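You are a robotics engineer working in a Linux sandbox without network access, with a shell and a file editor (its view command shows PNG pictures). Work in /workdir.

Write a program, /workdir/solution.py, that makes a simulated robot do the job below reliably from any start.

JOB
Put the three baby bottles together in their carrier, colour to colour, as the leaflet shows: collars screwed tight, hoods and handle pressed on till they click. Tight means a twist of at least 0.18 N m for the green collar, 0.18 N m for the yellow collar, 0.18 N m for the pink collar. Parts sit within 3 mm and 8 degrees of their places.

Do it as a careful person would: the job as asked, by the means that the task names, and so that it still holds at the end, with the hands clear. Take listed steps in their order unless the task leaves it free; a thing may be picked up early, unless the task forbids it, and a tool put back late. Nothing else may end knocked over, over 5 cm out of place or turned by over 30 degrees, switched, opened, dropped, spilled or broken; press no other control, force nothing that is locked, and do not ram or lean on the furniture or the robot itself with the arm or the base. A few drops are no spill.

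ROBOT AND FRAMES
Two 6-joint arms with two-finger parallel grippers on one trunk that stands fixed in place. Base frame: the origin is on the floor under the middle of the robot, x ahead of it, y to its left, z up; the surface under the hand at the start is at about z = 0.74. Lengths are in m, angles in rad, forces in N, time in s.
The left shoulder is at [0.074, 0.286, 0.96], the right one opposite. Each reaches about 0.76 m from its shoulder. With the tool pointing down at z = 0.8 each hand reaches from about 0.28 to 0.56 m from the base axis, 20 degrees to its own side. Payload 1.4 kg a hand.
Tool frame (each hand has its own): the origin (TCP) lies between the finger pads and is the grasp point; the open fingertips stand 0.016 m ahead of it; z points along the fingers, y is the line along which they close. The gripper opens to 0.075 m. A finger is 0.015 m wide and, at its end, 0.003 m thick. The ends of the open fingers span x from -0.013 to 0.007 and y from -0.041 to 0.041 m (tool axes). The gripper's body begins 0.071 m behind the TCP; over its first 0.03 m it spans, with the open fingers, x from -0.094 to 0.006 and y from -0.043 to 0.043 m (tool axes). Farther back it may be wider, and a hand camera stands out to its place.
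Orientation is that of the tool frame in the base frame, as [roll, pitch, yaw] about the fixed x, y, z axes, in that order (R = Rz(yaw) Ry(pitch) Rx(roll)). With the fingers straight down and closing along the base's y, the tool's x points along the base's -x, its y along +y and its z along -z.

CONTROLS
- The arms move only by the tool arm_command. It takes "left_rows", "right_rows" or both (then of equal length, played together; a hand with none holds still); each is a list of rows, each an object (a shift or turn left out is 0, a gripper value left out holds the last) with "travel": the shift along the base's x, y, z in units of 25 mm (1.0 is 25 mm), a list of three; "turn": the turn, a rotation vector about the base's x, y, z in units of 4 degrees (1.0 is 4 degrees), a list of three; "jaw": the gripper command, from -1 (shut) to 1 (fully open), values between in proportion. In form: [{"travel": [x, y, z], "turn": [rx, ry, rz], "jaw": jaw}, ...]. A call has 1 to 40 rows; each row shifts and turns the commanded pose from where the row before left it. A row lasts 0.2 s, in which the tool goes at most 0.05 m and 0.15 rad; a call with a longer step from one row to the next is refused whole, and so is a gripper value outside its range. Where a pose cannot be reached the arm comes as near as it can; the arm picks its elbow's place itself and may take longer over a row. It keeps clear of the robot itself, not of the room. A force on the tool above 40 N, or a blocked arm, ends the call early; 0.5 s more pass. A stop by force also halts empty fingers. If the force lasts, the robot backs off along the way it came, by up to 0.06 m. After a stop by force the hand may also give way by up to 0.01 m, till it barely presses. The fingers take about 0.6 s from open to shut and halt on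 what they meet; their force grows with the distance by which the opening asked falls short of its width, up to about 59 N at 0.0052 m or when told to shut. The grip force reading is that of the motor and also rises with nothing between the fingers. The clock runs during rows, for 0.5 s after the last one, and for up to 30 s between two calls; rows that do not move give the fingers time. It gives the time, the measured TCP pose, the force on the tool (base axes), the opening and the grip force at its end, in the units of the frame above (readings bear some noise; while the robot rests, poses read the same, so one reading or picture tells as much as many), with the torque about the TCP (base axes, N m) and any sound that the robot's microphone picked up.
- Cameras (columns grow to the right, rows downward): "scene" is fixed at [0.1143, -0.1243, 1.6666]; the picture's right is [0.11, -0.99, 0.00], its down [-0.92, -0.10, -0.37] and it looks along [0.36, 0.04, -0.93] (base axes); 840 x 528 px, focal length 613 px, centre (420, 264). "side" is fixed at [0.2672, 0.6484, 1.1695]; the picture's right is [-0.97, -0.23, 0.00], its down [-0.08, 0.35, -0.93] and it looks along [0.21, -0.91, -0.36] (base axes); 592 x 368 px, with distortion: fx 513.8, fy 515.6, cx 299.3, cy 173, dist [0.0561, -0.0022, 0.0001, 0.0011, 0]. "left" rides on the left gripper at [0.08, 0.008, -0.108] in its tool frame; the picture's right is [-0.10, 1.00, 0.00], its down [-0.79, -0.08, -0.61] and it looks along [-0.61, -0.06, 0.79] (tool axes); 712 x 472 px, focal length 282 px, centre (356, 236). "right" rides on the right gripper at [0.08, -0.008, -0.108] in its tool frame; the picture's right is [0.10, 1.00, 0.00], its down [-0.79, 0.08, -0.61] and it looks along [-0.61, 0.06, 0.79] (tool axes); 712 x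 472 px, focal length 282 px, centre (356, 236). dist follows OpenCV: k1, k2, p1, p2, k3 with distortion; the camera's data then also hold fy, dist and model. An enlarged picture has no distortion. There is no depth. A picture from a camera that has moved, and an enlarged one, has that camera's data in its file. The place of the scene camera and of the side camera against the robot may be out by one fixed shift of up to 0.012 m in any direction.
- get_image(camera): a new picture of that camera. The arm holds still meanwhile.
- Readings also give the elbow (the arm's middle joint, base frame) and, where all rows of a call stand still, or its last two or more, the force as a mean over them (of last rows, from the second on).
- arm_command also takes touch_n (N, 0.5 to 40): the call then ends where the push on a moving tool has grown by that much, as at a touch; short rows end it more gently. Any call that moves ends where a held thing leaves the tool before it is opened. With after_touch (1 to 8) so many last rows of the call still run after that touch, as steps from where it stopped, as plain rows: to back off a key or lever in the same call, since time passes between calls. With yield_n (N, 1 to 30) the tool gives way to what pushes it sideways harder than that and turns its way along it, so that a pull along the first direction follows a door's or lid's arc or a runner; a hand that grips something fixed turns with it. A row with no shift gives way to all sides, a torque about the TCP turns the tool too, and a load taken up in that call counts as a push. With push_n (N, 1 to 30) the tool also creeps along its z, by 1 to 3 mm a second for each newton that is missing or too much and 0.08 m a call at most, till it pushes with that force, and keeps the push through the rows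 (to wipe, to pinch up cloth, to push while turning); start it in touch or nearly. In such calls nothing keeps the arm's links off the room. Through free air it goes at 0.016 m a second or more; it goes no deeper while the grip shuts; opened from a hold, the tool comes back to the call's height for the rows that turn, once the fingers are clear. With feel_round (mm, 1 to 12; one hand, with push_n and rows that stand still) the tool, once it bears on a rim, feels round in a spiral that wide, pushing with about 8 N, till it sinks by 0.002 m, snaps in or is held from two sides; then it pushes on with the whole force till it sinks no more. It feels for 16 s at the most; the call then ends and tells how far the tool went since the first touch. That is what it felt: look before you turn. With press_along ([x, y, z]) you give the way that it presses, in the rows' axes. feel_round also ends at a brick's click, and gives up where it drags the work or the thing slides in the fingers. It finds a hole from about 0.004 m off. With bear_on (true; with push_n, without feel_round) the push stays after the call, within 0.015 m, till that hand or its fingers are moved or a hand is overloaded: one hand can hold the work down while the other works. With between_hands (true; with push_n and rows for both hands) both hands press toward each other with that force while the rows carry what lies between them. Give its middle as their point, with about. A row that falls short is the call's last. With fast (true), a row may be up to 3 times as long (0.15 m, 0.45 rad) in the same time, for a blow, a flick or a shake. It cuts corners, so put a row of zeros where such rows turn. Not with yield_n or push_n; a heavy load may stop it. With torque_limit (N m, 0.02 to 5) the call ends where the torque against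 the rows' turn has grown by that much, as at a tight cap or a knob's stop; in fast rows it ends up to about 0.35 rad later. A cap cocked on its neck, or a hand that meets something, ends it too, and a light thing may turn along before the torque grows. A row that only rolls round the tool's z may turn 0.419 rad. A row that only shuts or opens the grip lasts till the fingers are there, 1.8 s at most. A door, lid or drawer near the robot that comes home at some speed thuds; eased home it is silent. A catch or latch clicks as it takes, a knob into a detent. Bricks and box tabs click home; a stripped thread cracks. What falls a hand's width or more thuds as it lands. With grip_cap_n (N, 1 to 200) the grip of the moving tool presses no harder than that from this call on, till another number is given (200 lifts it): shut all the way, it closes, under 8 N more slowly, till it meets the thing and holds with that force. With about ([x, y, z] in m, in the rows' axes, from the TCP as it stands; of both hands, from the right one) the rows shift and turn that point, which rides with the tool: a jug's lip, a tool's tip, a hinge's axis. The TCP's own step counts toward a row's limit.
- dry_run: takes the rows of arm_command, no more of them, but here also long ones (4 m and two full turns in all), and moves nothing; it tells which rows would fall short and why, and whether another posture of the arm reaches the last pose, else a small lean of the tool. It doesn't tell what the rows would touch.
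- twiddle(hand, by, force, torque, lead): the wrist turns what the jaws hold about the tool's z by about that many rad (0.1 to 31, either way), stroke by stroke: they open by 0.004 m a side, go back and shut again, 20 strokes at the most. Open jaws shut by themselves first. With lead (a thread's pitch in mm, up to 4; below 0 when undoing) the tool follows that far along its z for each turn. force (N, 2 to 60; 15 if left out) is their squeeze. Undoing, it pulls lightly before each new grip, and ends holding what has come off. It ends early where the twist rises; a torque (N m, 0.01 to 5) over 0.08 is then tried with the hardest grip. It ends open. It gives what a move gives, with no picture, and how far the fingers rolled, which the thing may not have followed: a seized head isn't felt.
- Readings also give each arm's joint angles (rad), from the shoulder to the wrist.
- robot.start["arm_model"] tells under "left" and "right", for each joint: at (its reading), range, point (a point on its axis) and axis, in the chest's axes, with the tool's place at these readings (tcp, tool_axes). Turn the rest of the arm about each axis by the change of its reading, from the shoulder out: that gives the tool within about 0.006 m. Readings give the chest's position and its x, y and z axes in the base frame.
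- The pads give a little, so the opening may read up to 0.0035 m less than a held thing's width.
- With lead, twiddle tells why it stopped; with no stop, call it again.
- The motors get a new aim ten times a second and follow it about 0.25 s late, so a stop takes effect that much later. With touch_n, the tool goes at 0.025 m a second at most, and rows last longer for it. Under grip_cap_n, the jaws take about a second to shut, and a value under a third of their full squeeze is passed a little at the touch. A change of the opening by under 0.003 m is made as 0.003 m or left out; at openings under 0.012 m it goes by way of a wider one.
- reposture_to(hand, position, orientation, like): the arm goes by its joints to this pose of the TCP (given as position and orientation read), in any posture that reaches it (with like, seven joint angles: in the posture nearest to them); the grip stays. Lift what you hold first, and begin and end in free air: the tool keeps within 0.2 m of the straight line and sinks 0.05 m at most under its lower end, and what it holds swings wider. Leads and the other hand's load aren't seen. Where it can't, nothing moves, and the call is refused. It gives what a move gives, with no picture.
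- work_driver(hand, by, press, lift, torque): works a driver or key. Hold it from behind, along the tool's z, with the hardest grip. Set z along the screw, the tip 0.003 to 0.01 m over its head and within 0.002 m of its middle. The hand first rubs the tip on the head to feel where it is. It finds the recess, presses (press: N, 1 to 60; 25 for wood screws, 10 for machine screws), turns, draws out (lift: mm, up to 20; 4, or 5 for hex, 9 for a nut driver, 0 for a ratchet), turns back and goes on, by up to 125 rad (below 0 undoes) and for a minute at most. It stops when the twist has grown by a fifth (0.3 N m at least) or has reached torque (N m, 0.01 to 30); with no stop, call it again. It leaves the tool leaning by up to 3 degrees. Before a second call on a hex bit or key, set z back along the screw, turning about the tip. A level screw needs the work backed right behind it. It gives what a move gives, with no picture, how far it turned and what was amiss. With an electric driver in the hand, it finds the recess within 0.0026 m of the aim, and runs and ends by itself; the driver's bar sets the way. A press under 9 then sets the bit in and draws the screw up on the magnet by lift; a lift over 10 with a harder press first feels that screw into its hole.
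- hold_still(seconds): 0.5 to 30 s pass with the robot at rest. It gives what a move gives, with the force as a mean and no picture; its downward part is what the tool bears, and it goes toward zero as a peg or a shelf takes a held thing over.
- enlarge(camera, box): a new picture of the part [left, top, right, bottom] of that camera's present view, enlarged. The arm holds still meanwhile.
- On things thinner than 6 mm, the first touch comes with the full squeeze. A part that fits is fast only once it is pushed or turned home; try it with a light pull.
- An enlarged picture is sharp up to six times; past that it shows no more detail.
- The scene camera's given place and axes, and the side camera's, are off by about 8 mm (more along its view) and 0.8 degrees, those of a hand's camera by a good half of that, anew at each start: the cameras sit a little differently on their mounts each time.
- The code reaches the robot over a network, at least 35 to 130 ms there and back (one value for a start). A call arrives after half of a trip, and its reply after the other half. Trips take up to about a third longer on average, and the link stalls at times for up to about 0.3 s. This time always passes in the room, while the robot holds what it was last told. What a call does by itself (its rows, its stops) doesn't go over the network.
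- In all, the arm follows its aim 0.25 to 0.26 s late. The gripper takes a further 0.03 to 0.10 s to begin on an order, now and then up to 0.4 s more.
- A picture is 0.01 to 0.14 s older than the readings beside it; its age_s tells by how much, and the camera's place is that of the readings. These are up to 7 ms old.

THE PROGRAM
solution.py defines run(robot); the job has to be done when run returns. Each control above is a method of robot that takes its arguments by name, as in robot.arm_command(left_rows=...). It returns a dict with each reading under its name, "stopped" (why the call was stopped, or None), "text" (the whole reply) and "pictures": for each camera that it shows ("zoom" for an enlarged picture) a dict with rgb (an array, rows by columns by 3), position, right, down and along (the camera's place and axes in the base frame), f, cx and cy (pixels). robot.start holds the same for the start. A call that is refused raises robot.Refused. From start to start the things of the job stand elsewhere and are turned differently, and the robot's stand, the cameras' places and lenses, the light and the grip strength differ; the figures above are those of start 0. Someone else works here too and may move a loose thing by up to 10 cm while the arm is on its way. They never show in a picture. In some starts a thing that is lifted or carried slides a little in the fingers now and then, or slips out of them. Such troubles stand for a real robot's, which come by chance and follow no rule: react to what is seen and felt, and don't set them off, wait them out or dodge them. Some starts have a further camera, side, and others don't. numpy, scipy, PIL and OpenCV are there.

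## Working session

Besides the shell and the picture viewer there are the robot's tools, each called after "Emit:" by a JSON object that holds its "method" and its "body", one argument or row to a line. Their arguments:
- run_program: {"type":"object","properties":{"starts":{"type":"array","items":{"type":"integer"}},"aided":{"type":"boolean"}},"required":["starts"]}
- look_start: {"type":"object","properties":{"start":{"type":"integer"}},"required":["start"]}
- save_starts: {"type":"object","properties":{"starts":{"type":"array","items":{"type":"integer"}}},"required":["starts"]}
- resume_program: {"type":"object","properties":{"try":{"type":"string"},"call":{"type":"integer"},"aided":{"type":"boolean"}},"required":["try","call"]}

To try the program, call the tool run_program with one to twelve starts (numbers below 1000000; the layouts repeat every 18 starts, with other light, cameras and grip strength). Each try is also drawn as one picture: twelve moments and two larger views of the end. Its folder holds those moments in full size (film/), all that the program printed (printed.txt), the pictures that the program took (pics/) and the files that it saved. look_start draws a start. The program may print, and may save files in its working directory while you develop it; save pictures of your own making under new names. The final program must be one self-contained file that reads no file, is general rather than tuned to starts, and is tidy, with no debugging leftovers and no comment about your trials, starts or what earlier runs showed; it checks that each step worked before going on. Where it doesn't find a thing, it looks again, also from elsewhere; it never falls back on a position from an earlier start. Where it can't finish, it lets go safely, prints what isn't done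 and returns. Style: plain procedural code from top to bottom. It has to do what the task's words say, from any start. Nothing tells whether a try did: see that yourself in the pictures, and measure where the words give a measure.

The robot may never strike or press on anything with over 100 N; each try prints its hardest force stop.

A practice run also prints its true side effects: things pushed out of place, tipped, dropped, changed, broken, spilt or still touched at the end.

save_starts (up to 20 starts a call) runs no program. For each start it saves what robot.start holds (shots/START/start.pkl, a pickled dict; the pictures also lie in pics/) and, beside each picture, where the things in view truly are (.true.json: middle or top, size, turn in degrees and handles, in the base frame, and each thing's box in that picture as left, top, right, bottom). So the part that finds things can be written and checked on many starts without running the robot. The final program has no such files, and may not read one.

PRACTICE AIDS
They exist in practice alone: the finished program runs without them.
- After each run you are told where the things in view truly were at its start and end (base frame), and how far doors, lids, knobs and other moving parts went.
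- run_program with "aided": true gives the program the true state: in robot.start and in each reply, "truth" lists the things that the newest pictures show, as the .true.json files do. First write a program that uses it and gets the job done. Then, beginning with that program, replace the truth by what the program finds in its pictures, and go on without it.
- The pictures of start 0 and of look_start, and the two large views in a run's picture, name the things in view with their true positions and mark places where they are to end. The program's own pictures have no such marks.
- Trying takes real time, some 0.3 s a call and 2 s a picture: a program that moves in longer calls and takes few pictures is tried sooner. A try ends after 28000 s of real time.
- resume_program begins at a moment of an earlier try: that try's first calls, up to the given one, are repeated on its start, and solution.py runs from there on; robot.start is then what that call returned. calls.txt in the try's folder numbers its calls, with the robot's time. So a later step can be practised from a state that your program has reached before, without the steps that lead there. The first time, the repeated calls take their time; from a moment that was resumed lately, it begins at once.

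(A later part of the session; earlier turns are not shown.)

```bash
cd /workdir; ls; wc -l src/*.py; cat stub.py; cat src/a_base.py src/b_shapes.py
```

```text
dev
final.py
lg.sh
m.sh
pics
runs
shots
solution.py
src
src_040
src_047
src_048
src_old
start0
stub.py
view
   196 src/a_base.py
   193 src/b_shapes.py
   426 src/c_estimate.py
   159 src/d_motion.py
   110 src/e_room.py
   210 src/f_find.py
   321 src/g_plan.py
   265 src/h_hands.py
   491 src/i_steps.py
  2371 total
import sys; sys.path.insert(0,'/workdir/dev')
import hooks, i_steps
def run(robot): hooks.guarded(i_steps.run,robot)
"""Assembles three baby bottles in their carrier with two arms and their cameras."""
import itertools

import cv2
import numpy as np
from scipy.linalg import expm
from scipy.spatial import ConvexHull, cKDTree
from scipy.spatial.transform import Rotation

MM = 0.001
DEG = np.pi / 180
TABLE = 0.74
UP = np.array([0.0, 0.0, 1.0])
HANDS = ('left', 'right')
SIDE = {'left': 1, 'right': -1}
OTHER = {'left': 'right', 'right': 'left'}

def dev(*a, **k): return job['dev'](*a, **k) if 'dev' in job else None  # DEV
job = {}  # the robot, its last reply, the parts and the running estimate of where everything is


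# ---------------------------------------------------------------- geometry

def unit(v):
    return v / np.maximum(np.linalg.norm(v, axis=-1, keepdims=True), 1e-12)


def rot(vector):
    return Rotation.from_rotvec(vector).as_matrix()


def rotvec(R):
    return Rotation.from_matrix(R).as_rotvec()


def skew(v):
    return np.array([[0, -v[2], v[1]], [v[2], 0, -v[0]], [-v[1], v[0], 0]])


def pose(p, R=np.eye(3)):
    T = np.eye(4)
    T[:3, :3], T[:3, 3] = R, p
    return T


def inverse(T):
    return pose(-T[:3, :3].T @ T[:3, 3], T[:3, :3].T)


def apply(T, points):
    return points @ T[:3, :3].T + T[:3, 3]


def spread(poses, points):
    """The points as each of many poses carries them."""
    return points @ poses[:, :3, :3].transpose(0, 2, 1) + poses[:, None, :3, 3]


def raised(T, height):
    return pose(UP * height) @ T


def level(angle):
    """The level direction with this heading."""
    return np.array([np.cos(angle), np.sin(angle), 0.0])


def turn_onto(a, b):
    """The shortest turn that takes the direction a to b."""
    axis = np.cross(a, b) + [1e-9, 0, 0]
    return rot(unit(axis) * np.arctan2(np.linalg.norm(axis), a @ b))


def turn_about(point, turn):
    R = rot(turn)
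    return pose(point - R @ point, R)


def screw(twist):
    """The motion that a twist (shift, turn) makes."""
    M = np.zeros((4, 4))
    M[:3, :3], M[:3, 3] = skew(twist[3:]), twist[:3]
    return expm(M)


def adjoint(T):
    """Carries twists from the frame T to the frame that T is given in."""
    A = np.zeros((6, 6))
    A[:3, :3] = A[3:, 3:] = T[:3, :3]
    A[:3, 3:] = skew(T[:3, 3]) @ T[:3, :3]
    return A


def leaning(yaw, tilt):
    """Tool axes with the fingers leaning from straight down towards the heading yaw."""
    return rot(UP * yaw) @ rot([0, -tilt, 0]) @ np.diag([-1.0, 1.0, -1.0])


def between(A, B, shares):
    """Poses on the straight way from A to B."""
    poses = np.tile(np.eye(4), (len(shares), 1, 1))
    poses[:, :3, 3] = A[:3, 3] + np.outer(shares, B[:3, 3] - A[:3, 3])
    poses[:, :3, :3] = rot(np.outer(shares, rotvec(B[:3, :3] @ A[:3, :3].T))) @ A[:3, :3]
    return poses


def line(A, B, shift, turn):
    """Poses from A (left out) to B in steps no longer than shift and turn."""
    size = max(np.linalg.norm(B[:3, 3] - A[:3, 3]) / shift, np.linalg.norm(rotvec(B[:3, :3] @ A[:3, :3].T)) / turn)
    count = int(size) + 1
    return between(A, B, np.arange(1, count + 1) / count)


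# ---------------------------------------------------------------- the arms

UPPER_ARM, FOREARM, ELBOW_BEND = 0.264, 0.2522, 0.2402
JOINT_LOW = np.array([-2.5, -1.536, 0.24, -1.536, -1.536, -2.059])
JOINT_HIGH = np.array([2.5, 2.059, 3.054, 1.536, 1.536, 2.059])


def arm_base(hand):
    return np.array([0.06, 0.3 * SIDE[hand], 0.96])


def heading(hand, point):
    x, y = (point - arm_base(hand))[:2]
    return np.arctan2(y, x)


def posture(hand, T):
    """Joint places, axes and angles for one or many tool poses, and how much farther the arm could stretch."""
    x, z, tcp = T[..., :3, 0], T[..., :3, 2], T[..., :3, 3]
    base = arm_base(hand) + 0 * tcp
    wrist = tcp - 0.1664 * z - 0.0438 * x
    out = unit((wrist - base) * [1, 1, 0])
    across = np.cross(UP, out)
    sideways = (z * across).sum(-1)
    ahead = unit(z - sideways[..., None] * across)
    under = np.cross(across, ahead)
    shoulder, knuckle = base + 0.02 * out, wrist - 0.074 * ahead
    span = knuckle - shoulder
    length = np.linalg.norm(span, axis=-1)
    bend = np.arccos(np.clip((length ** 2 - UPPER_ARM ** 2 - FOREARM ** 2) / (2 * UPPER_ARM * FOREARM), -1, 1))
    lean = np.arctan2((span * out).sum(-1), span[..., 2]) - np.arctan2(FOREARM * np.sin(bend), UPPER_ARM + FOREARM * np.cos(bend))
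    elbow = shoulder + UPPER_ARM * (np.sin(lean)[..., None] * out + np.cos(lean)[..., None] * UP)
    pitch = np.arctan2(-ahead[..., 2], (ahead * out).sum(-1)) - (lean + bend + ELBOW_BEND - np.pi / 2)
    roll = np.arctan2((np.cross(under, x) * z).sum(-1), (under * x).sum(-1))
    angles = np.stack([np.arctan2(out[..., 1], out[..., 0]), lean, bend + ELBOW_BEND, pitch, np.arcsin(sideways), roll], -1)
    return {'hand': hand, 'points': np.stack([base, shoulder, elbow, knuckle, wrist, wrist], -2), 'angles': angles,
            'stretch': UPPER_ARM + FOREARM - length, 'axes': np.stack([UP + 0 * tcp, across, across, across, -under, z], -2)}


def tool_at(hand, angles):
    """The tool pose for one or many sets of joint angles."""
    swing, lean, elbow, pitch, sideways, roll = np.moveaxis(angles, -1, 0)[..., None]
    out = np.cos(swing) * [1, 0, 0] + np.sin(swing) * [0, 1, 0]
    across = np.cos(swing) * [0, 1, 0] - np.sin(swing) * [1, 0, 0]
    upper, fore, ahead, under = (np.sin(slope) * out + np.cos(slope) * UP for slope in
                                 (lean, lean + elbow - ELBOW_BEND, lean + elbow + pitch, lean + elbow + pitch + np.pi / 2))
    z = np.cos(sideways) * ahead + np.sin(sideways) * across
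    y = np.cos(sideways) * across - np.sin(sideways) * ahead
    x, y = np.cos(roll) * under + np.sin(roll) * y, np.cos(roll) * y - np.sin(roll) * under
    tcp = arm_base(hand) + 0.02 * out + UPPER_ARM * upper + FOREARM * fore + 0.074 * ahead + 0.1664 * z + 0.0438 * x
    T = np.zeros(angles.shape[:-1] + (4, 4))
    T[..., :3, :], T[..., 3, 3] = np.stack([x, y, z, tcp], -1), 1
    return T


def within_limits(hand, angles):
    return tool_at(hand, np.clip(angles, JOINT_LOW + 0.01, JOINT_HIGH - 0.01))


def joint_twists(arm):
    return np.c_[np.cross(arm['points'], arm['axes']), arm['axes']]


def turned_by(arm, angles, T):
    """The tool pose T after each joint has turned on by the given angle."""
    before, after = tool_at(arm['hand'], np.array([arm['angles'], arm['angles'] + angles]))
    return after @ inverse(before) @ T


def gravity_load(arm):
    """Rough torque of the arm's own weight on each joint."""
    P, A = np.moveaxis(arm['points'], -2, 0), np.moveaxis(arm['axes'], -2, 0)
    masses = ((1.0, (P[1] + P[2]) / 2, 2), (1.0, (P[2] + P[3]) / 2, 3), (0.5, P[4], 4), (1.0, P[5] + 0.025 * A[5], 6))
    return sum((np.cross(centre - P, -9.8 * mass * UP) * A).sum(-1).T * (np.arange(6) < joints) for mass, centre, joints in masses)


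def read_pose(hand):
    reply = job['reply']
    return pose(reply[hand + '_position'], Rotation.from_euler('xyz', reply[hand + '_orientation']).as_matrix())


def opening(hand):
    return job['reply'][hand + '_width']
from a_base import *
# ---------------------------------------------------------------- the parts' shapes

# (radius, height) in mm, from the middle of the underside round the outside to the top or to the rim of the bore
PROFILES = {
    'bottle': [(0, 0), (21, 0), (23.3, 1.1), (24.1, 3.5), (24.1, 86.3), (23.2, 90.8), (21.2, 93.8), (18.6, 97.5), (17.6, 100),
               (17.6, 112), (14.1, 112)],
    'vent': [(0, 0), (13.1, 0), (13.8, 0.7), (13.8, 11), (17.3, 11), (17.3, 13), (8.3, 13), (8.3, 16.2), (7.5, 17), (3, 17)],
    'teat': [(0, 0), (17.2, 0), (17.2, 2.6), (11.8, 2.6), (11.8, 8.1), (10.6, 14.5), (4.9, 24.6), (4.9, 28), (5.5, 31),
             (4.8, 34), (0, 36)],
    'collar': [(0, 0), (22.2, 0), (22.2, 10), (19.8, 10), (19.8, 17.4), (19.2, 18), (12, 18)],
    'hood': [(0, 0), (22.4, 0), (22.5, 12.2), (16, 43), (0, 43)],
    'handle': [(0, 0), (15.1, 0), (15.1, 2), (9.4, 18.2), (7.1, 18.2), (7.1, 150), (15, 161), (15, 170), (11.5, 175), (0, 175)],
    'ring': [(0, 0), (27.6, 0), (27.6, 19.6), (27.2, 20), (26, 20)],
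    'peg': [(0, 0), (5.6, 0), (5.6, 16.8), (4.4, 18), (0, 18)],
}
SOFT_WIDTHS = {'teat': 22.8 * MM, 'bottle': 48.2 * MM, 'hood': 44.9 * MM}   # these go oval in a grip
COLOURS = ('green', 'yellow', 'pink')
PLATE = 7 * MM
RING_AT = {colour: np.array([x * MM, -19.8 * MM, PLATE]) for colour, x in zip(COLOURS, (-76, 0, 76))}
PEG_AT = np.array([0, 35.2 * MM, PLATE])
ON_BOTTLE = {'vent': 101 * MM, 'teat': 114 * MM, 'collar': 108 * MM, 'hood': 112 * MM}   # where a part's foot comes to rest
# hue in degrees and saturation, under white light
TINTS = {'green': (137, 0.52), 'yellow': (46.5, 0.75), 'pink': (335, 0.54), 'blue': (217, 0.63), 'amber': (37, 0.48),
         'pale green': (139, 0.28), 'pale yellow': (52, 0.48), 'pale pink': (333, 0.26)}


def make_shape(profile):
    points = np.array(profile, float) * MM
    steps = np.diff(points, axis=0)
    normals = unit(np.c_[steps[:, 1], -steps[:, 0]])
    if points[-1, 0] > 0:
        normals = np.r_[normals, [[-1.0, 0.0]]]
    heights = np.linspace(0, points[:, 1].max(), 400)
    radii = np.zeros_like(heights)
    for i in np.flatnonzero(steps[:, 1] > 0):
        span = (heights >= points[i, 1]) & (heights <= points[i + 1, 1])
        radii[span] = np.maximum(radii[span], np.interp(heights[span], points[i:i + 2, 1], points[i:i + 2, 0]))
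    return {'points': points, 'normals': normals, 'heights': heights, 'radii': radii, 'height': heights[-1], 'radius': radii.max(),
            'bulk': np.maximum.accumulate(radii[::-1])[::-1]}


SHAPES = {kind: make_shape(profile) for kind, profile in PROFILES.items()}


def covers(shape, foot, axis, points, eye, margin, behind=False):
    """Which points the part hides from the eye or, with behind, which points have the part as their backdrop."""
    ray = unit(eye - points) * (-1 if behind else 1)
    offset = points - foot
    z0, dz = offset @ axis, ray @ axis
    flat0, flat = offset - np.outer(z0, axis), ray - np.outer(dz, axis)
    a, b, c = np.maximum((flat * flat).sum(1), 1e-9), (flat0 * flat).sum(1), (flat0 * flat0).sum(1)
    root = np.sqrt(np.maximum(b * b - a * (c - (shape['radius'] + max(margin, 0)) ** 2), 0))
    dz = np.where(abs(dz) < 1e-6, 1e-6, dz)
    ends = np.sort([-z0 / dz, (shape['height'] - z0) / dz], axis=0)
    enter = np.maximum(np.maximum((-b - root) / a, ends[0]), 0.5 * MM)
    leave = np.minimum(np.minimum((-b + root) / a, ends[1]), np.inf if behind else np.linalg.norm(eye - points, axis=1))
    hit = np.zeros(len(points), bool)
    k = np.flatnonzero(leave > enter)
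    if len(k):
        t = enter[k, None] + (leave - enter)[k, None] * np.linspace(0.01, 0.99, 40)
        radius = np.sqrt(np.maximum(a[k, None] * t * t + 2 * b[k, None] * t + c[k, None], 0))
        hit[k] = (radius < np.interp(z0[k, None] + t * dz[k, None], shape['heights'], shape['radii']) + margin).any(1)
    return hit


def outline(shape, foot, axis, eye, gap):
    """Points on the outline that the eye sees, the way along it, the way out of the part, and which lie on the bore."""
    rise = (eye - foot) @ axis
    near = eye - foot - rise * axis + 1e-7
    distance, near = np.linalg.norm(near), unit(near)
    side = np.cross(axis, near)
    P, N = shape['points'], shape['normals']
    rows = []
    for i in range(1, len(N)):
        if N[i - 1, 0] * N[i, 1] <= N[i - 1, 1] * N[i, 0]:
            continue
        (r, z), bore = P[i], i == len(P) - 1
        angle = np.linspace(0, 2 * np.pi, max(12, int(2 * np.pi * r / gap)), endpoint=False)
        below, above = (n[0] * (distance * np.cos(angle) - r) + n[1] * (rise - z) > 0 for n in N[i - 1:i + 1])
        angle = angle[below if bore else below != above]
        out = np.outer(np.cos(angle), near) + np.outer(np.sin(angle), side)
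        n = N[i - 1] + N[i]
        rows.append(np.c_[foot + z * axis + r * out, np.cross(axis, out), -out if bore else n[0] * out + n[1] * axis, 0 * angle + bore])
    for i in range(len(P) - 1):
        if abs(N[i, 0]) < 1e-6:
            continue
        cosine = (N[i, 0] * P[i, 0] - N[i, 1] * (rise - P[i, 1])) / (N[i, 0] * distance)
        step = P[i + 1] - P[i]
        count = int(np.linalg.norm(step) / gap + 0.5)
        if abs(cosine) >= 1 or not count:
            continue
        spots = P[i] + np.outer((np.arange(count) + 0.5) / count, step)
        for sign in (-1, 1):
            out = cosine * near + sign * np.sqrt(1 - cosine ** 2) * side
            ways = np.r_[unit(step[0] * out + step[1] * axis), N[i, 0] * out + N[i, 1] * axis, 0]
            rows.append(np.c_[foot + spots @ np.array([out, axis]), np.tile(ways, (count, 1))])
    rows = np.concatenate(rows)
    points, outward, bore = rows[:, :3], unit(rows[:, 6:9]), rows[:, 9] > 0
    keep = ~covers(shape, foot, axis, points, eye, -0.2 * MM)
    keep &= bore | ~covers(shape, foot, axis, points + 0.6 * MM * outward, eye, -0.2 * MM, behind=True)
    return {'points': points[keep], 'along': rows[keep, 3:6], 'outward': outward[keep], 'bore': bore[keep]}


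def only(edge, keep):
    return {name: values[keep] for name, values in edge.items()}


# ---------------------------------------------------------------- pictures

def project(view, points):
    """Pixel places and depths of points."""
    local = (points - view['T'][:3, 3]) @ view['T'][:3, :3]
    return view['centre'] + view['f'] * local[..., :2] / np.maximum(local[..., 2:], MM), local[..., 2]


def in_picture(view, pixels, depth, border=2):
    size = np.array(view['rgb'].shape[1::-1])
    return (depth > 0.02) & ((pixels > border) & (pixels < size - 1 - border)).all(-1)


def ramp(values, low, high):
    return np.clip((values - low) / (high - low), 0, 1)


def likeness(rgb, tint, palest=0.5):
    """How well each pixel fits a tint, from 0 to 1."""
    hsv = cv2.cvtColor(np.ascontiguousarray(rgb, np.float32), cv2.COLOR_RGB2HSV)
    hue, saturation, value = hsv[..., 0], hsv[..., 1], hsv[..., 2]
    if tint == 'black':
        return ramp(value, 0.4, 0.3)
    if tint == 'white':
        return ramp(saturation, 0.2, 0.1) * ramp(value, 0.25, 0.4)
    middle, usual = TINTS[tint]
    off = (hue - middle) * np.float32(DEG)
    along, across = saturation * np.cos(off) / usual, saturation * abs(np.sin(off))
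    return ramp(along, palest, palest + 0.22) * ramp(along, 1.75, 1.4) * ramp(across, 0.11, 0.055) * ramp(value, 0.08, 0.16)


def white_of(rgb):
    """The colour that white things have in a picture of the table."""
    rgb = rgb[::4, ::4].astype(np.float32) / 255
    hsv = cv2.cvtColor(rgb, cv2.COLOR_RGB2HSV)
    usable = (hsv[..., 1] < 0.35) & (hsv[..., 2] < 0.98)
    bright = rgb[usable & (hsv[..., 2] >= np.percentile(hsv[..., 2][usable], 65))]
    return np.median(bright / bright.mean(1, keepdims=True), axis=0)


def sample(image, pixels):
    """The image's values at pixel places of any shape."""
    flat = pixels.reshape(len(pixels), -1, 2).astype(np.float32)
    values = cv2.remap(image, flat[..., 0], flat[..., 1], cv2.INTER_LINEAR, borderMode=cv2.BORDER_REPLICATE)
    return values.reshape(pixels.shape[:-1] + image.shape[2:])


def edge_normals(view, edge):
    """Pixel places of outline points and the way out of the part in the picture."""
    pixels = project(view, edge['points'])[0]
    normals = unit(project(view, edge['points'] + 1e-4 * edge['along'])[0] - pixels)[:, ::-1] * [1, -1]
    outward = project(view, edge['points'] + 1e-4 * edge['outward'])[0] - pixels
    return pixels, normals * np.where((outward * normals).sum(1) < 0, -1, 1)[:, None]


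def match_edges(view, edge, colour, reach):
    """Seeks the part's border within reach pixels of each outline point: where it lies along the normal, and how surely."""
    pixels, normals = edge_normals(view, edge)
    steps = np.arange(-int(reach) - 4, int(reach) + 5.0)
    strips = (pixels[:, None, None] + steps[:, None, None] * normals[:, None, None]
              + np.array([-1.0, 0, 1])[:, None] * (normals[:, ::-1] * [1, -1])[:, None, None])
    rgb = sample(view['rgb'], strips).mean(2)
    like = likeness(rgb, colour)
    change = np.linalg.norm(rgb[:, 2:] - rgb[:, :-2], axis=2)
    middle, offsets = change[:, 3:-3], steps[4:-4]
    inside, outside = np.maximum(like[:, 2:-6], like[:, 1:-7]), np.minimum(like[:, 6:-2], like[:, 7:-1])
    inside = np.maximum(inside, 0.5 * likeness(rgb, colour, 0.1)[:, :-8])   # glare washes the tint out near the border
    inside = np.maximum(inside, 0.4 * ramp(rgb[:, 1:-7].max(2), 0.25, 0.15))      # and in deep shade it can't be told
    score = ((middle >= change[:, 2:-4]) & (middle > change[:, 4:-2])) * np.minimum(middle / 0.09, 1) * (0.25 + inside)
    score *= np.where(edge['bore'][:, None], 1, 1 - 0.7 * outside) * (0.7 + 0.3 * np.minimum(middle / 0.4, 1))
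    score *= np.exp(-0.5 * (offsets / (0.8 * reach)) ** 2)
    rows, best = np.arange(len(pixels)), score.argmax(1)
    a, b, c = change[rows, best + 2], change[rows, best + 3], change[rows, best + 4]
    found = offsets[best] + np.clip(0.5 * (a - c) / np.minimum(a - 2 * b + c, -1e-6), -0.5, 0.5)
    sure = score[rows, best]
    return {'points': edge['points'], 'normals': normals, 'goal': (pixels * normals).sum(1) + found,
            'weight': (sure > 0.15) * np.minimum(1.5 * sure, 1)}


def misfit(view, points, match):
    """By how many pixels each point misses its border, and how a twist of the part changes that."""
    pixels, depth = project(view, points)
    normals = match['normals']
    slope = np.c_[normals * view['f'], -((pixels - view['centre']) * normals).sum(1)] / depth[:, None] @ view['T'][:3, :3].T
    return match['goal'] - (pixels * normals).sum(1), np.c_[slope, np.cross(points, slope)]
```

```bash
cd /workdir; cat -n src/c_estimate.py
```

```text
     1	from b_shapes import *
     2	# ---------------------------------------------------------------- the running estimate
     3	# One Kalman filter holds the errors of both arms, of the cameras' mounts and of every part's pose.
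     4	
     5	JITTER = np.array([4, 3, 3, 4, 4, 4]) * 1e-3
     6	ARM_ERRORS = np.r_[0.015, 0.012, 0.015, 0.08, 0.035, 0.09,   # joint offsets
     7	                   0, 0.001, 0.002, 0.006, 0.012, 0,         # sag for each N m of load
     8	                   JITTER,                                   # play, which changes as a joint moves
     9	                   0.03, 0.006, 0.006, 0.008, 0.01, 0]       # place and lean of the arm's base
    10	USUAL_SAG = np.array([0, 0, 0, 0.011, 0.025, 0])
    11	MOUNT_ERRORS = {'scene': [0.008, 0.008, 0.014, 0.012, 0.012, 0.012], 'left': [0.004, 0.004, 0.006, 0.005, 0.005, 0.005]}
    12	MOUNT_ERRORS['right'] = MOUNT_ERRORS['left']
    13	
    14	# a finger in mm: tool x, distance from its inner face, tool z
    15	FINGER_OUTSIDE = np.array([(6.5, 0, 16.5), (6.5, 2.7, 16.5), (6.5, 7.5, -10.4), (6.5, 20.8, -42)]) * MM
    16	FINGER_INSIDE = np.array([(-4.6, 0, 16), (-13, 0, 8), (-26, 0.5, -8), (-40, 1.9, -20)]) * MM
    17	# its cross-sections: tool z, x of the back edge, thickness
    18	FINGER_SLICES = np.array([(16.5, -5, 2.7), (8, -13, 4.3), (-10.4, -29, 7.5), (-48, -80, 23.5), (-62, -94, 23.5)]) * MM
    19	
    20	
    21	def new_slot(sigmas):
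    22	    """Adds unknowns to the estimate and gives their place in it."""
    23	    size, count = len(job['x']), len(sigmas)
    24	    job['x'], job['P'] = np.pad(job['x'], (0, count)), np.pad(job['P'], (0, count))
    25	    job['P'][size:, size:] = np.diag(np.square(sigmas))
    26	    return slice(size, size + count)
    27	
    28	
    29	def camera_pose(picture):
    30	    axes = np.array([picture['right'], picture['down'], picture['along']]).T
    31	    return pose(picture['position'], Rotation.from_matrix(axes).as_matrix())
    32	
    33	
    34	def start_estimate():
    35	    job.update(x=np.zeros(0), P=np.zeros((0, 0)), parts=[], mount={})
    36	    job['arm slot'] = {hand: new_slot(ARM_ERRORS) for hand in HANDS}
    37	    job['mount slot'] = {camera: new_slot(sigmas) for camera, sigmas in MOUNT_ERRORS.items()}
    38	    for hand in HANDS:
    39	        job['x'][job['arm slot'][hand]][6:12] = USUAL_SAG
    40	        ahead = pose(arm_base(hand) + [0.33, 0, -0.06], leaning(0, 0))   # here the errors all but cancel at the fingertips
    41	        T, J = hand_frame(hand, ahead)
    42	        measure((adjoint(pose(-T[:3, 3])) @ J)[:3], (ahead - T)[:3, 3], [0.003] * 3)
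    43	    for camera in MOUNT_ERRORS:
    44	        picture = job['robot'].get_image(camera=camera)['pictures'][camera]
    45	        carrier = read_pose(camera) if camera in HANDS else np.eye(4)
    46	        job['mount'][camera] = {'T': inverse(carrier) @ camera_pose(picture), 'f': picture['f'], 'white': white_of(picture['rgb']),
    47	                                'centre': np.array([picture['cx'], picture['cy']]), 'size': np.array(picture['rgb'].shape[1::-1])}
    48	
    49	
    50	def hand_frame(hand, reading=None):
    51	    """The true tool pose for a reading, and how it depends on the unknowns. With no hand, the base frame."""
    52	    J = np.zeros((6, len(job['x'])))
    53	    if hand not in HANDS:
    54	        return np.eye(4), J
    55	    reading = read_pose(hand) if reading is None else reading
    56	    arm, slot = posture(hand, reading), job['arm slot'][hand]
    57	    joints = np.c_[np.eye(6), np.diag(gravity_load(arm)), np.eye(6)]
    58	    base = adjoint(pose(arm_base(hand)))
    59	    errors = job['x'][slot]
    60	    J[:, slot] = np.c_[joint_twists(arm).T @ joints, base]
    61	    return screw(base @ errors[18:]) @ turned_by(arm, joints @ errors[:18], reading), J
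    62	
    63	
    64	def tool_pose(hand):
    65	    return hand_frame(hand)[0]
    66	
    67	
    68	def joints_for(hand, poses):
    69	    """What the joints read when the tool truly has one or many poses, and how far that is from the arm's limits."""
    70	    errors = job['x'][job['arm slot'][hand]]
    71	    arm = true = posture(hand, inverse(screw(adjoint(pose(arm_base(hand))) @ errors[18:])) @ poses)
    72	    for _ in range(2):
    73	        angles = true['angles'] - errors[:6] - errors[6:12] * gravity_load(arm) - errors[12:18]
    74	        arm = posture(hand, tool_at(hand, angles))
    75	    return angles, np.minimum(0.15 * np.minimum(angles - JOINT_LOW - 0.03, JOINT_HIGH - angles - 0.03).min(-1), true['stretch'])
    76	
    77	
    78	def reading_for(hand, T):
    79	    return within_limits(hand, joints_for(hand, T)[0])
    80	
    81	
    82	def reach_slack(hand, poses):
    83	    return joints_for(hand, poses)[1]
    84	
    85	
    86	def all_frames():
    87	    return {holder: hand_frame(holder) for holder in HANDS + (None,)}
    88	
    89	
    90	def riding(frame, local, slot):
    91	    """Pose and dependence on the unknowns of something that rides on a frame."""
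    92	    T, J = frame[0] @ local @ screw(job['x'][slot]), frame[1].copy()
    93	    J[:, slot] += adjoint(T)
    94	    return T, J
    95	
    96	
    97	def part_frame(part, frames=None):
    98	    return riding(frames[part['holder']] if frames else hand_frame(part['holder']), part['local'], part['slot'])
    99	
   100	
   101	def part_pose(part):
   102	    return part_frame(part)[0]
   103	
   104	
   105	def camera_frame(camera, frames=None):
   106	    frame = frames[camera if camera in HANDS else None] if frames else hand_frame(camera)
   107	    return riding(frame, job['mount'][camera]['T'], job['mount slot'][camera])
   108	
   109	
   110	def add_part(kind, colour, T, sigmas, holder=None):
   111	    """A new part; its pieces are (shape, colour, foot in the part's frame)."""
   112	    if kind == 'carrier':
   113	        pieces = [('ring', tint, foot) for tint, foot in RING_AT.items()] + [('peg', 'white', PEG_AT)]
   114	    else:
   115	        pieces = [(kind, 'pale ' + colour if kind in ('bottle', 'hood') else colour, np.zeros(3))] if kind in SHAPES else []
   116	    return {'slot': new_slot(sigmas), 'kind': kind, 'colour': colour, 'name': f'{colour} {kind}', 'pieces': pieces,
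   117	            'holder': holder, 'local': T, 'loose': True, 'seen': 0, 'fit': 0.0, 'guesses': [], 'balks': []}
   118	
   119	
   120	def riders(part):
   121	    """The parts that go along when this one moves."""
   122	    return [other for other in job['parts'] if part['kind'] == 'carrier' and not other['loose']]
   123	
   124	
   125	def loosen(part, sigmas, pivot=np.zeros(3)):
   126	    """Allows for the part having shifted along its own axes, and turned about them round a pivot."""
   127	    change = np.zeros((len(job['x']), 6))
   128	    change[part['slot']] = adjoint(pose(pivot)) * sigmas
   129	    for rider in riders(part):
   130	        change[rider['slot']] = adjoint(inverse(part_pose(rider)) @ part_pose(part)) @ change[part['slot']]
   131	    job['P'] += change @ change.T
   132	
   133	
   134	def put_at(part, T, sigmas):
   135	    """Forgets what was known of a part's pose and takes it to be at T."""
   136	    slot = part['slot']
   137	    job['x'][slot] = job['P'][slot] = job['P'][:, slot] = 0
   138	    part.update(holder=None, local=T)
   139	    loosen(part, sigmas)
   140	
   141	
   142	def pass_to(part, holder):
   143	    """From now on the part rides on this hand or, with None, stays where it is."""
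   144	    T, J = part_frame(part)
   145	    carrier, carrier_J = hand_frame(holder)
   146	    change = np.eye(len(job['x']))
   147	    change[part['slot']] = adjoint(inverse(T)) @ (J - carrier_J)
   148	    job['P'] = change @ job['P'] @ change.T
   149	    job['x'][part['slot']] = 0
   150	    part.update(holder=holder, local=inverse(carrier) @ T)
   151	
   152	
   153	def measure(J, miss, sigmas):
   154	    """Takes in that J times the unknowns' errors equals miss."""
   155	    gain = np.linalg.solve(J @ job['P'] @ J.T + np.diag(np.square(sigmas)), J @ job['P']).T
   156	    job['x'] = job['x'] + gain @ miss
   157	    job['P'] = job['P'] - gain @ J @ job['P']
   158	    job['P'] = (job['P'] + job['P'].T) / 2
   159	
   160	
   161	def stands_at(part, height):
   162	    """Takes in that a part stands upright with its foot at this height."""
   163	    T, J = part_frame(part)
   164	    measure((adjoint(pose(-T[:3, 3])) @ J)[2:5], np.r_[height - T[2, 3], np.cross(T[:3, 2], UP)[:2]], [0.2 * MM, 0.002, 0.002])
   165	
   166	
   167	def joints_moved(hand, angles):
   168	    """Forgets the play of each joint as far as it has turned."""
   169	    kept = np.exp(-np.sqrt(abs(angles) / 0.3))
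   170	    index = job['arm slot'][hand].start + 12 + np.arange(6)
   171	    job['x'][index] *= kept
   172	    job['P'][index] *= kept[:, None]
   173	    job['P'][:, index] *= kept
   174	    job['P'][index, index] += JITTER ** 2 * (1 - kept ** 2)
   175	
   176	
   177	# ---------------------------------------------------------------- fitting the estimate to a picture
   178	
   179	def slab_corners(i):
   180	    return np.array([(x, y, z) for z, back, thick in FINGER_SLICES[i:i + 2] for x in (back, 6.5 * MM) for y in (0, thick)])
   181	
   182	
   183	FINGER_HULLS = [ConvexHull(slab_corners(i)).equations for i in range(len(FINGER_SLICES) - 1)]
   184	PALM_HULL = ConvexHull([(x, y, z) for x in (-0.094, 0.009) for y in (-0.048, 0.048) for z in (-0.056, -0.1)]).equations
   185	
   186	
   187	def hull_covers(hull, points, eye):
   188	    at_eye, at_point = hull[:, :3] @ eye + hull[:, 3] - 0.6 * MM, points @ hull[:, :3].T + hull[:, 3] - 0.6 * MM
   189	    crossing = at_eye / np.where(abs(at_eye - at_point) < 1e-9, 1e-9, at_eye - at_point)
   190	    enter = np.where(at_eye > 0, np.where(at_point > 0, 2, crossing), 0).max(1)
   191	    return enter < np.where((at_eye <= 0) & (at_point > 0), crossing, 1).min(1)
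   192	
   193	
   194	def hands_cover(frames, points, eye):
   195	    """Which points the grippers hide from the eye."""
   196	    hidden = np.zeros(len(points), bool)
   197	    for hand in HANDS:
   198	        local = apply(inverse(frames[hand][0]), np.r_[[eye], points])
   199	        hidden |= hull_covers(PALM_HULL, local[1:], local[0])
   200	        for sign in (-1, 1):
   201	            finger = local * [1, sign, 1] - [0, opening(hand) / 2, 0]
   202	            for hull in FINGER_HULLS:
   203	                hidden |= hull_covers(hull, finger[1:], finger[0])
   204	    return hidden
   205	
   206	
   207	def finger_outline(hand):
   208	    rows = []
   209	    for sign in (-1, 1):
   210	        for corners, outward, counts in ((FINGER_OUTSIDE, [0, sign, 1], (3, 14, 16)), (FINGER_INSIDE, [-0.3, -sign, 0], (4, 8, 6))):
   211	            corners = (corners + [0, opening(hand) / 2, 0]) * [1, sign, 1]
   212	            for start, end, count in zip(corners, corners[1:], counts):
   213	                points = np.linspace(start, end, count + 2)[1:-1]
   214	                rows.append(np.c_[points, np.tile(np.r_[unit(end - start), outward], (count, 1))])
   215	    rows = np.concatenate(rows)
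   216	    return {'points': rows[:, :3], 'along': rows[:, 3:6], 'outward': rows[:, 6:], 'bore': np.zeros(len(rows), bool)}
   217	
   218	
   219	def moved(edge, T):
   220	    return dict(edge, points=apply(T, edge['points']), along=edge['along'] @ T[:3, :3].T, outward=edge['outward'] @ T[:3, :3].T)
   221	
   222	
   223	def solids(frames):
   224	    """Every piece of every part as (part, shape, colour, foot, axis)."""
   225	    found = []
   226	    for part in job['parts']:
   227	        T = part_frame(part, frames)[0]
   228	        found += [(part, SHAPES[shape], colour, apply(T, foot), T[:3, 2]) for shape, colour, foot in part['pieces']]
   229	    return found
   230	
   231	
   232	def visible_edges(view, part, frames, pieces, border=2):
   233	    """The outlines of a part's pieces that the camera should see, as (colour, outline in the part's frame)."""
   234	    if part['kind'] == 'fingers':
   235	        return [('black', finger_outline(part['holder']))]
   236	    T, eye = part_frame(part, frames)[0], view['T'][:3, 3]
   237	    edges = []
   238	    for name, colour, foot in part['pieces']:
   239	        shape, foot, axis = SHAPES[name], apply(T, foot), T[:3, 2]
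   240	        middle = foot + axis * shape['height'] / 2
   241	        pixel, depth = project(view, middle)
   242	        size = np.hypot(shape['radius'], shape['height'] / 2)
   243	        if not in_picture(view, pixel, depth, border - 1.5 * view['f'] * size / max(depth, 0.02)):
   244	            continue
   245	        edge = outline(shape, foot, axis, eye, max(0.8 * MM, 3 * depth / view['f']))
   246	        if part['holder'] and name in SOFT_WIDTHS and len(part['pieces']) == 1:
   247	            across = frames[part['holder']][0][:3, 1]
   248	            squash = max(0, 1 - (opening(part['holder']) + 0.7 * MM) / SOFT_WIDTHS[name])
   249	            for way, change in ((across, -squash), (np.cross(axis, across), 0.6 * squash)):
   250	                edge['points'] += change * np.outer((edge['points'] - foot) @ way, way)
   251	        edge = only(edge, in_picture(view, *project(view, edge['points']), border))
   252	        for _, other, _, other_foot, other_axis in pieces:
   253	            off = other_foot + other_axis * other['height'] / 2 - middle
   254	            close = np.linalg.norm(np.cross(off, unit(eye - middle))) < size + np.hypot(other['radius'], other['height'] / 2)
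   255	            if close and len(edge['points']) and not (other is shape and np.allclose(other_foot, foot)):
   256	                edge = only(edge, ~covers(other, other_foot, other_axis, edge['points'], eye, 0.2 * MM))
   257	        edge = only(edge, ~hands_cover(frames, edge['points'], eye))
   258	        if len(edge['points']) >= 4:
   259	            edges.append((colour, moved(edge, inverse(T))))
   260	    return edges
   261	
   262	
   263	def colour_map(view, colour):
   264	    if colour not in view:
   265	        view[colour] = likeness(view['rgb'], colour)
   266	    return view[colour]
   267	
   268	
   269	def rough_fit(view, parts):
   270	    """Shifts the parts' outlines over the picture, as far as their places are in doubt, till they cover their colours."""
   271	    frames = all_frames()
   272	    view['T'], camera_J = camera_frame(view['camera'], frames)
   273	    pieces = solids(frames)
   274	    edges = [visible_edges(view, part, frames, pieces, -20) for part in parts]
   275	    shown = [(part, edge) for part, edge in zip(parts, edges) if edge]
   276	    for group in [[pair for pair in shown if pair[0]['holder'] is None]] + [[pair] for pair in shown]:
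   277	        outlines, slopes = [], []
   278	        for part, edge in group:
   279	            T, J = part_frame(part, frames)
   280	            outlines += [(colour, moved(each, T)) for colour, each in edge]
   281	            middle = outlines[-1][1]['points'].mean(0)
   282	            slopes.append(misfit(view, np.array([middle, middle]), {'normals': np.eye(2), 'goal': 0})[1] @ (J - camera_J))
   283	        if not group:
   284	            continue
   285	        slope = np.mean(slopes, axis=0)
   286	        doubt = slope @ job['P'] @ slope.T
   287	        radius = min(3.5 * np.sqrt(np.linalg.eigvalsh(doubt)[1]), 150)
   288	        if radius < 10:
   289	            continue
   290	        grid = np.linspace(-radius, radius, 31)
   291	        shifts, depth = np.stack(np.meshgrid(grid, grid), -1).reshape(-1, 2), max(2, radius / 15)
   292	        score, count = np.zeros(len(shifts)), 0
   293	        for colour, edge in outlines:
   294	            pixels, normals = (values[::2, None] for values in edge_normals(view, edge))
   295	            inside, outside = (sample(colour_map(view, colour), pixels + sign * depth * normals + shifts) for sign in (-1, 1))
   296	            score, count = score + (inside * (1 - outside)).sum(0), count + len(pixels)
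   297	        score = score / count - 0.012 * (shifts @ np.linalg.inv(doubt + 4 * np.eye(2)) * shifts).sum(1)
   298	        if score.max() > 0.25 and count >= 10:
   299	            measure(slope, shifts[score.argmax()], [1 + depth] * 2)
   300	            frames = all_frames()
   301	            view['T'], camera_J = camera_frame(view['camera'], frames)
   302	
   303	
   304	def model_error(view, T):
   305	    """How far one picture can mislead about a part's pose, as a twist's covariance."""
   306	    ray = T[:3, 3] - view['T'][:3, 3]
   307	    distance, ray = np.linalg.norm(ray), unit(ray)
   308	    error = np.diag([(0.1 * MM + 0.15 * distance / view['f']) ** 2] * 3 + [0.004 ** 2] * 3)
   309	    error[:3, :3] += np.outer(ray, ray) * (0.005 * distance) ** 2
   310	    A = adjoint(pose(T[:3, 3]))
   311	    return A @ error @ A.T
   312	
   313	
   314	def fine_fit(view, parts, x0, reaches):
   315	    """Draws the outlines onto the picture's edges. Gives the new covariance and notes how well each part fits."""
   316	    P, count = job['P'], len(parts)
   317	    blocks = [slice(6 * i, 6 * i + 6) for i in range(count)]
   318	    slack = np.zeros(6 * count)
   319	    frames = all_frames()
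   320	    view['T'], camera_J = camera_frame(view['camera'], frames)
   321	    for number, reach in enumerate(reaches):
   322	        if number % 2 == 0:
   323	            pieces = solids(frames)
   324	            edges = [visible_edges(view, part, frames, pieces) for part in parts]
   325	        matches = []
   326	        for part, block, edge in zip(parts, blocks, edges):
   327	            T = screw(slack[block]) @ part_frame(part, frames)[0]
   328	            matches.append([dict(match_edges(view, moved(each, T), colour, reach), points=each['points']) for colour, each in edge])
   329	        for spread in reach * np.array([0.5, 0.3, 0.2]):
   330	            M, H, S = np.zeros((6 * count, len(x0))), np.zeros((6 * count, 6 * count)), np.zeros((6 * count, 6 * count))
   331	            pull = np.zeros(6 * count)
   332	            for part, block, found in zip(parts, blocks, matches):
   333	                T, J = part_frame(part, frames)
   334	                M[block], S[block, block] = J - camera_J, model_error(view, T)
   335	                tolerance = 1 + 0.2 * MM * view['f'] / np.linalg.norm(T[:3, 3] - view['T'][:3, 3])
   336	                scale = max(spread, 0.6 * tolerance)
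   337	                part['seen'] = good = 0
   338	                for match in found:
   339	                    miss, slope = misfit(view, apply(screw(slack[block]) @ T, match['points']), match)
   340	                    weight = match['weight'] / (1 + (miss / scale) ** 2) ** 2 / (2 * scale) ** 2
   341	                    H[block, block] += slope.T @ (slope * weight[:, None])
   342	                    pull[block] += slope.T @ (weight * miss)
   343	                    part['seen'] += len(miss)
   344	                    good += ((abs(miss) < tolerance) & (match['weight'] > 0.3)).sum()
   345	                part['fit'] = good / max(part['seen'], 1)
   346	            system = np.eye(6 * count) + H @ (M @ P @ M.T + S)
   347	            share = np.linalg.solve(system, pull + H @ (M @ (job['x'] - x0) + slack))
   348	            job['x'], slack = x0 + P @ M.T @ share, S @ share
   349	            frames = all_frames()
   350	            view['T'], camera_J = camera_frame(view['camera'], frames)
   351	    P = P - P @ M.T @ np.linalg.solve(system, H @ M @ P)
   352	    return (P + P.T) / 2
   353	
   354	
   355	def observe(view, parts, reaches=None):
   356	    """Updates the estimate from a picture; parts that don't fit it are left out. With reaches, only near by, in pixels."""
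   357	    x0, P0 = job['x'].copy(), job['P']
   358	    for part in parts:
   359	        part.update(seen=0, fit=0.0)
   360	    if reaches is None:
   361	        rough_fit(view, parts)
   362	        reaches = (16, 10, 6, 4, 3)
   363	    job['P'] = P0
   364	    frames = all_frames()
   365	    pieces, view['T'] = solids(frames), camera_frame(view['camera'], frames)[0]
   366	    parts = [part for part in parts if visible_edges(view, part, frames, pieces)]
   367	    while parts:
   368	        P = fine_fit(view, parts, x0, reaches)
   369	        fitting = [part for part in parts if part['fit'] > 0.5 and part['seen'] >= 12]
   370	        if len(fitting) == len(parts):
   371	            job['P'] = P
   372	            return
   373	        parts, reaches = fitting, (4,)
   374	    job['x'] = x0
   375	
   376	
   377	def refit(view, part, mover, sigmas, pivot):
   378	    """Seeks a part that may have shifted with the mover, and tipped about a pivot, starting from many leans. Keeps a clearly better fit."""
   379	    best = (part['fit'], part['seen'], job['x'], job['P'].copy())
   380	    least = max(part['fit'] + 0.1, 0.6)
   381	    loosen(mover, sigmas, pivot)
   382	    x0, P0 = job['x'], job['P']
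   383	    leans = [(1, angle) for angle in range(0, 360, 90)] + [(2, angle) for angle in range(0, 360, 45)] if sigmas[3] > 0.05 else []
   384	    for size, angle in [(0, 0)] + leans:
   385	        job['x'] = x0.copy()
   386	        job['x'][part['slot']] += adjoint(pose(pivot))[:, 3:] @ (size * sigmas[3] * level(angle * DEG))
   387	        rough_fit(view, [part])
   388	        job['P'] = P0
   389	        P = fine_fit(view, [part], x0, (24, 16, 10, 6, 4, 3))
   390	        if part['fit'] > max(best[0], least) and part['seen'] >= 30:
   391	            best = (part['fit'], part['seen'], job['x'], P)
   392	        if best[0] > 0.85:
   393	            break
   394	    part['fit'], part['seen'], job['x'], job['P'] = best
   395	
   396	
   397	def listen(reply):
   398	    job['clicks'] += any(sound in str(reply.get('heard')) for sound in ('click', 'snap'))
   399	    return reply
   400	
   401	
   402	def take_picture(camera, box=None):
   403	    """A picture, or an enlarged part of it."""
   404	    if box is None:
   405	        picture = listen(job['robot'].get_image(camera=camera))['pictures'][camera]
   406	    else:
   407	        picture = listen(job['robot'].enlarge(camera=camera, box=np.ravel(box).tolist()))['pictures']['zoom']
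   408	    white = job['mount'][camera]['white']
   409	    return {'camera': camera, 'T': camera_frame(camera)[0], 'f': picture['f'], 'centre': np.array([picture['cx'], picture['cy']]) - 0.5,
   410	            'rgb': np.minimum(picture['rgb'] / (255 * white), 1 / white.max()).astype(np.float32)}
   411	
   412	
   413	def close_up(camera, middle, reach):
   414	    """A picture that shows all within reach of a point, as large as it can."""
   415	    mount = job['mount'][camera]
   416	    pixel, depth = project(dict(mount, T=camera_frame(camera)[0]), middle)
   417	    half = mount['size'] / 2 * np.clip(2 * mount['f'] * reach / max(depth, 0.02) / mount['size'][1], 1 / 6, 1)
   418	    centre = np.clip(pixel, half, mount['size'] - half)
   419	    return take_picture(camera, [centre - half, centre + half])
   420	
   421	
   422	def sharp_picture(camera):
   423	    """The camera's whole view, put together from four enlarged quarters."""
   424	    width, height = job['mount'][camera]['size'] / 2
   425	    tiles = [[take_picture(camera, [x, y, x + width, y + height]) for x in (0, width)] for y in (0, height)]
   426	    return dict(tiles[0][0], rgb=np.vstack([np.hstack([tile['rgb'] for tile in row]) for row in tiles]))
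```

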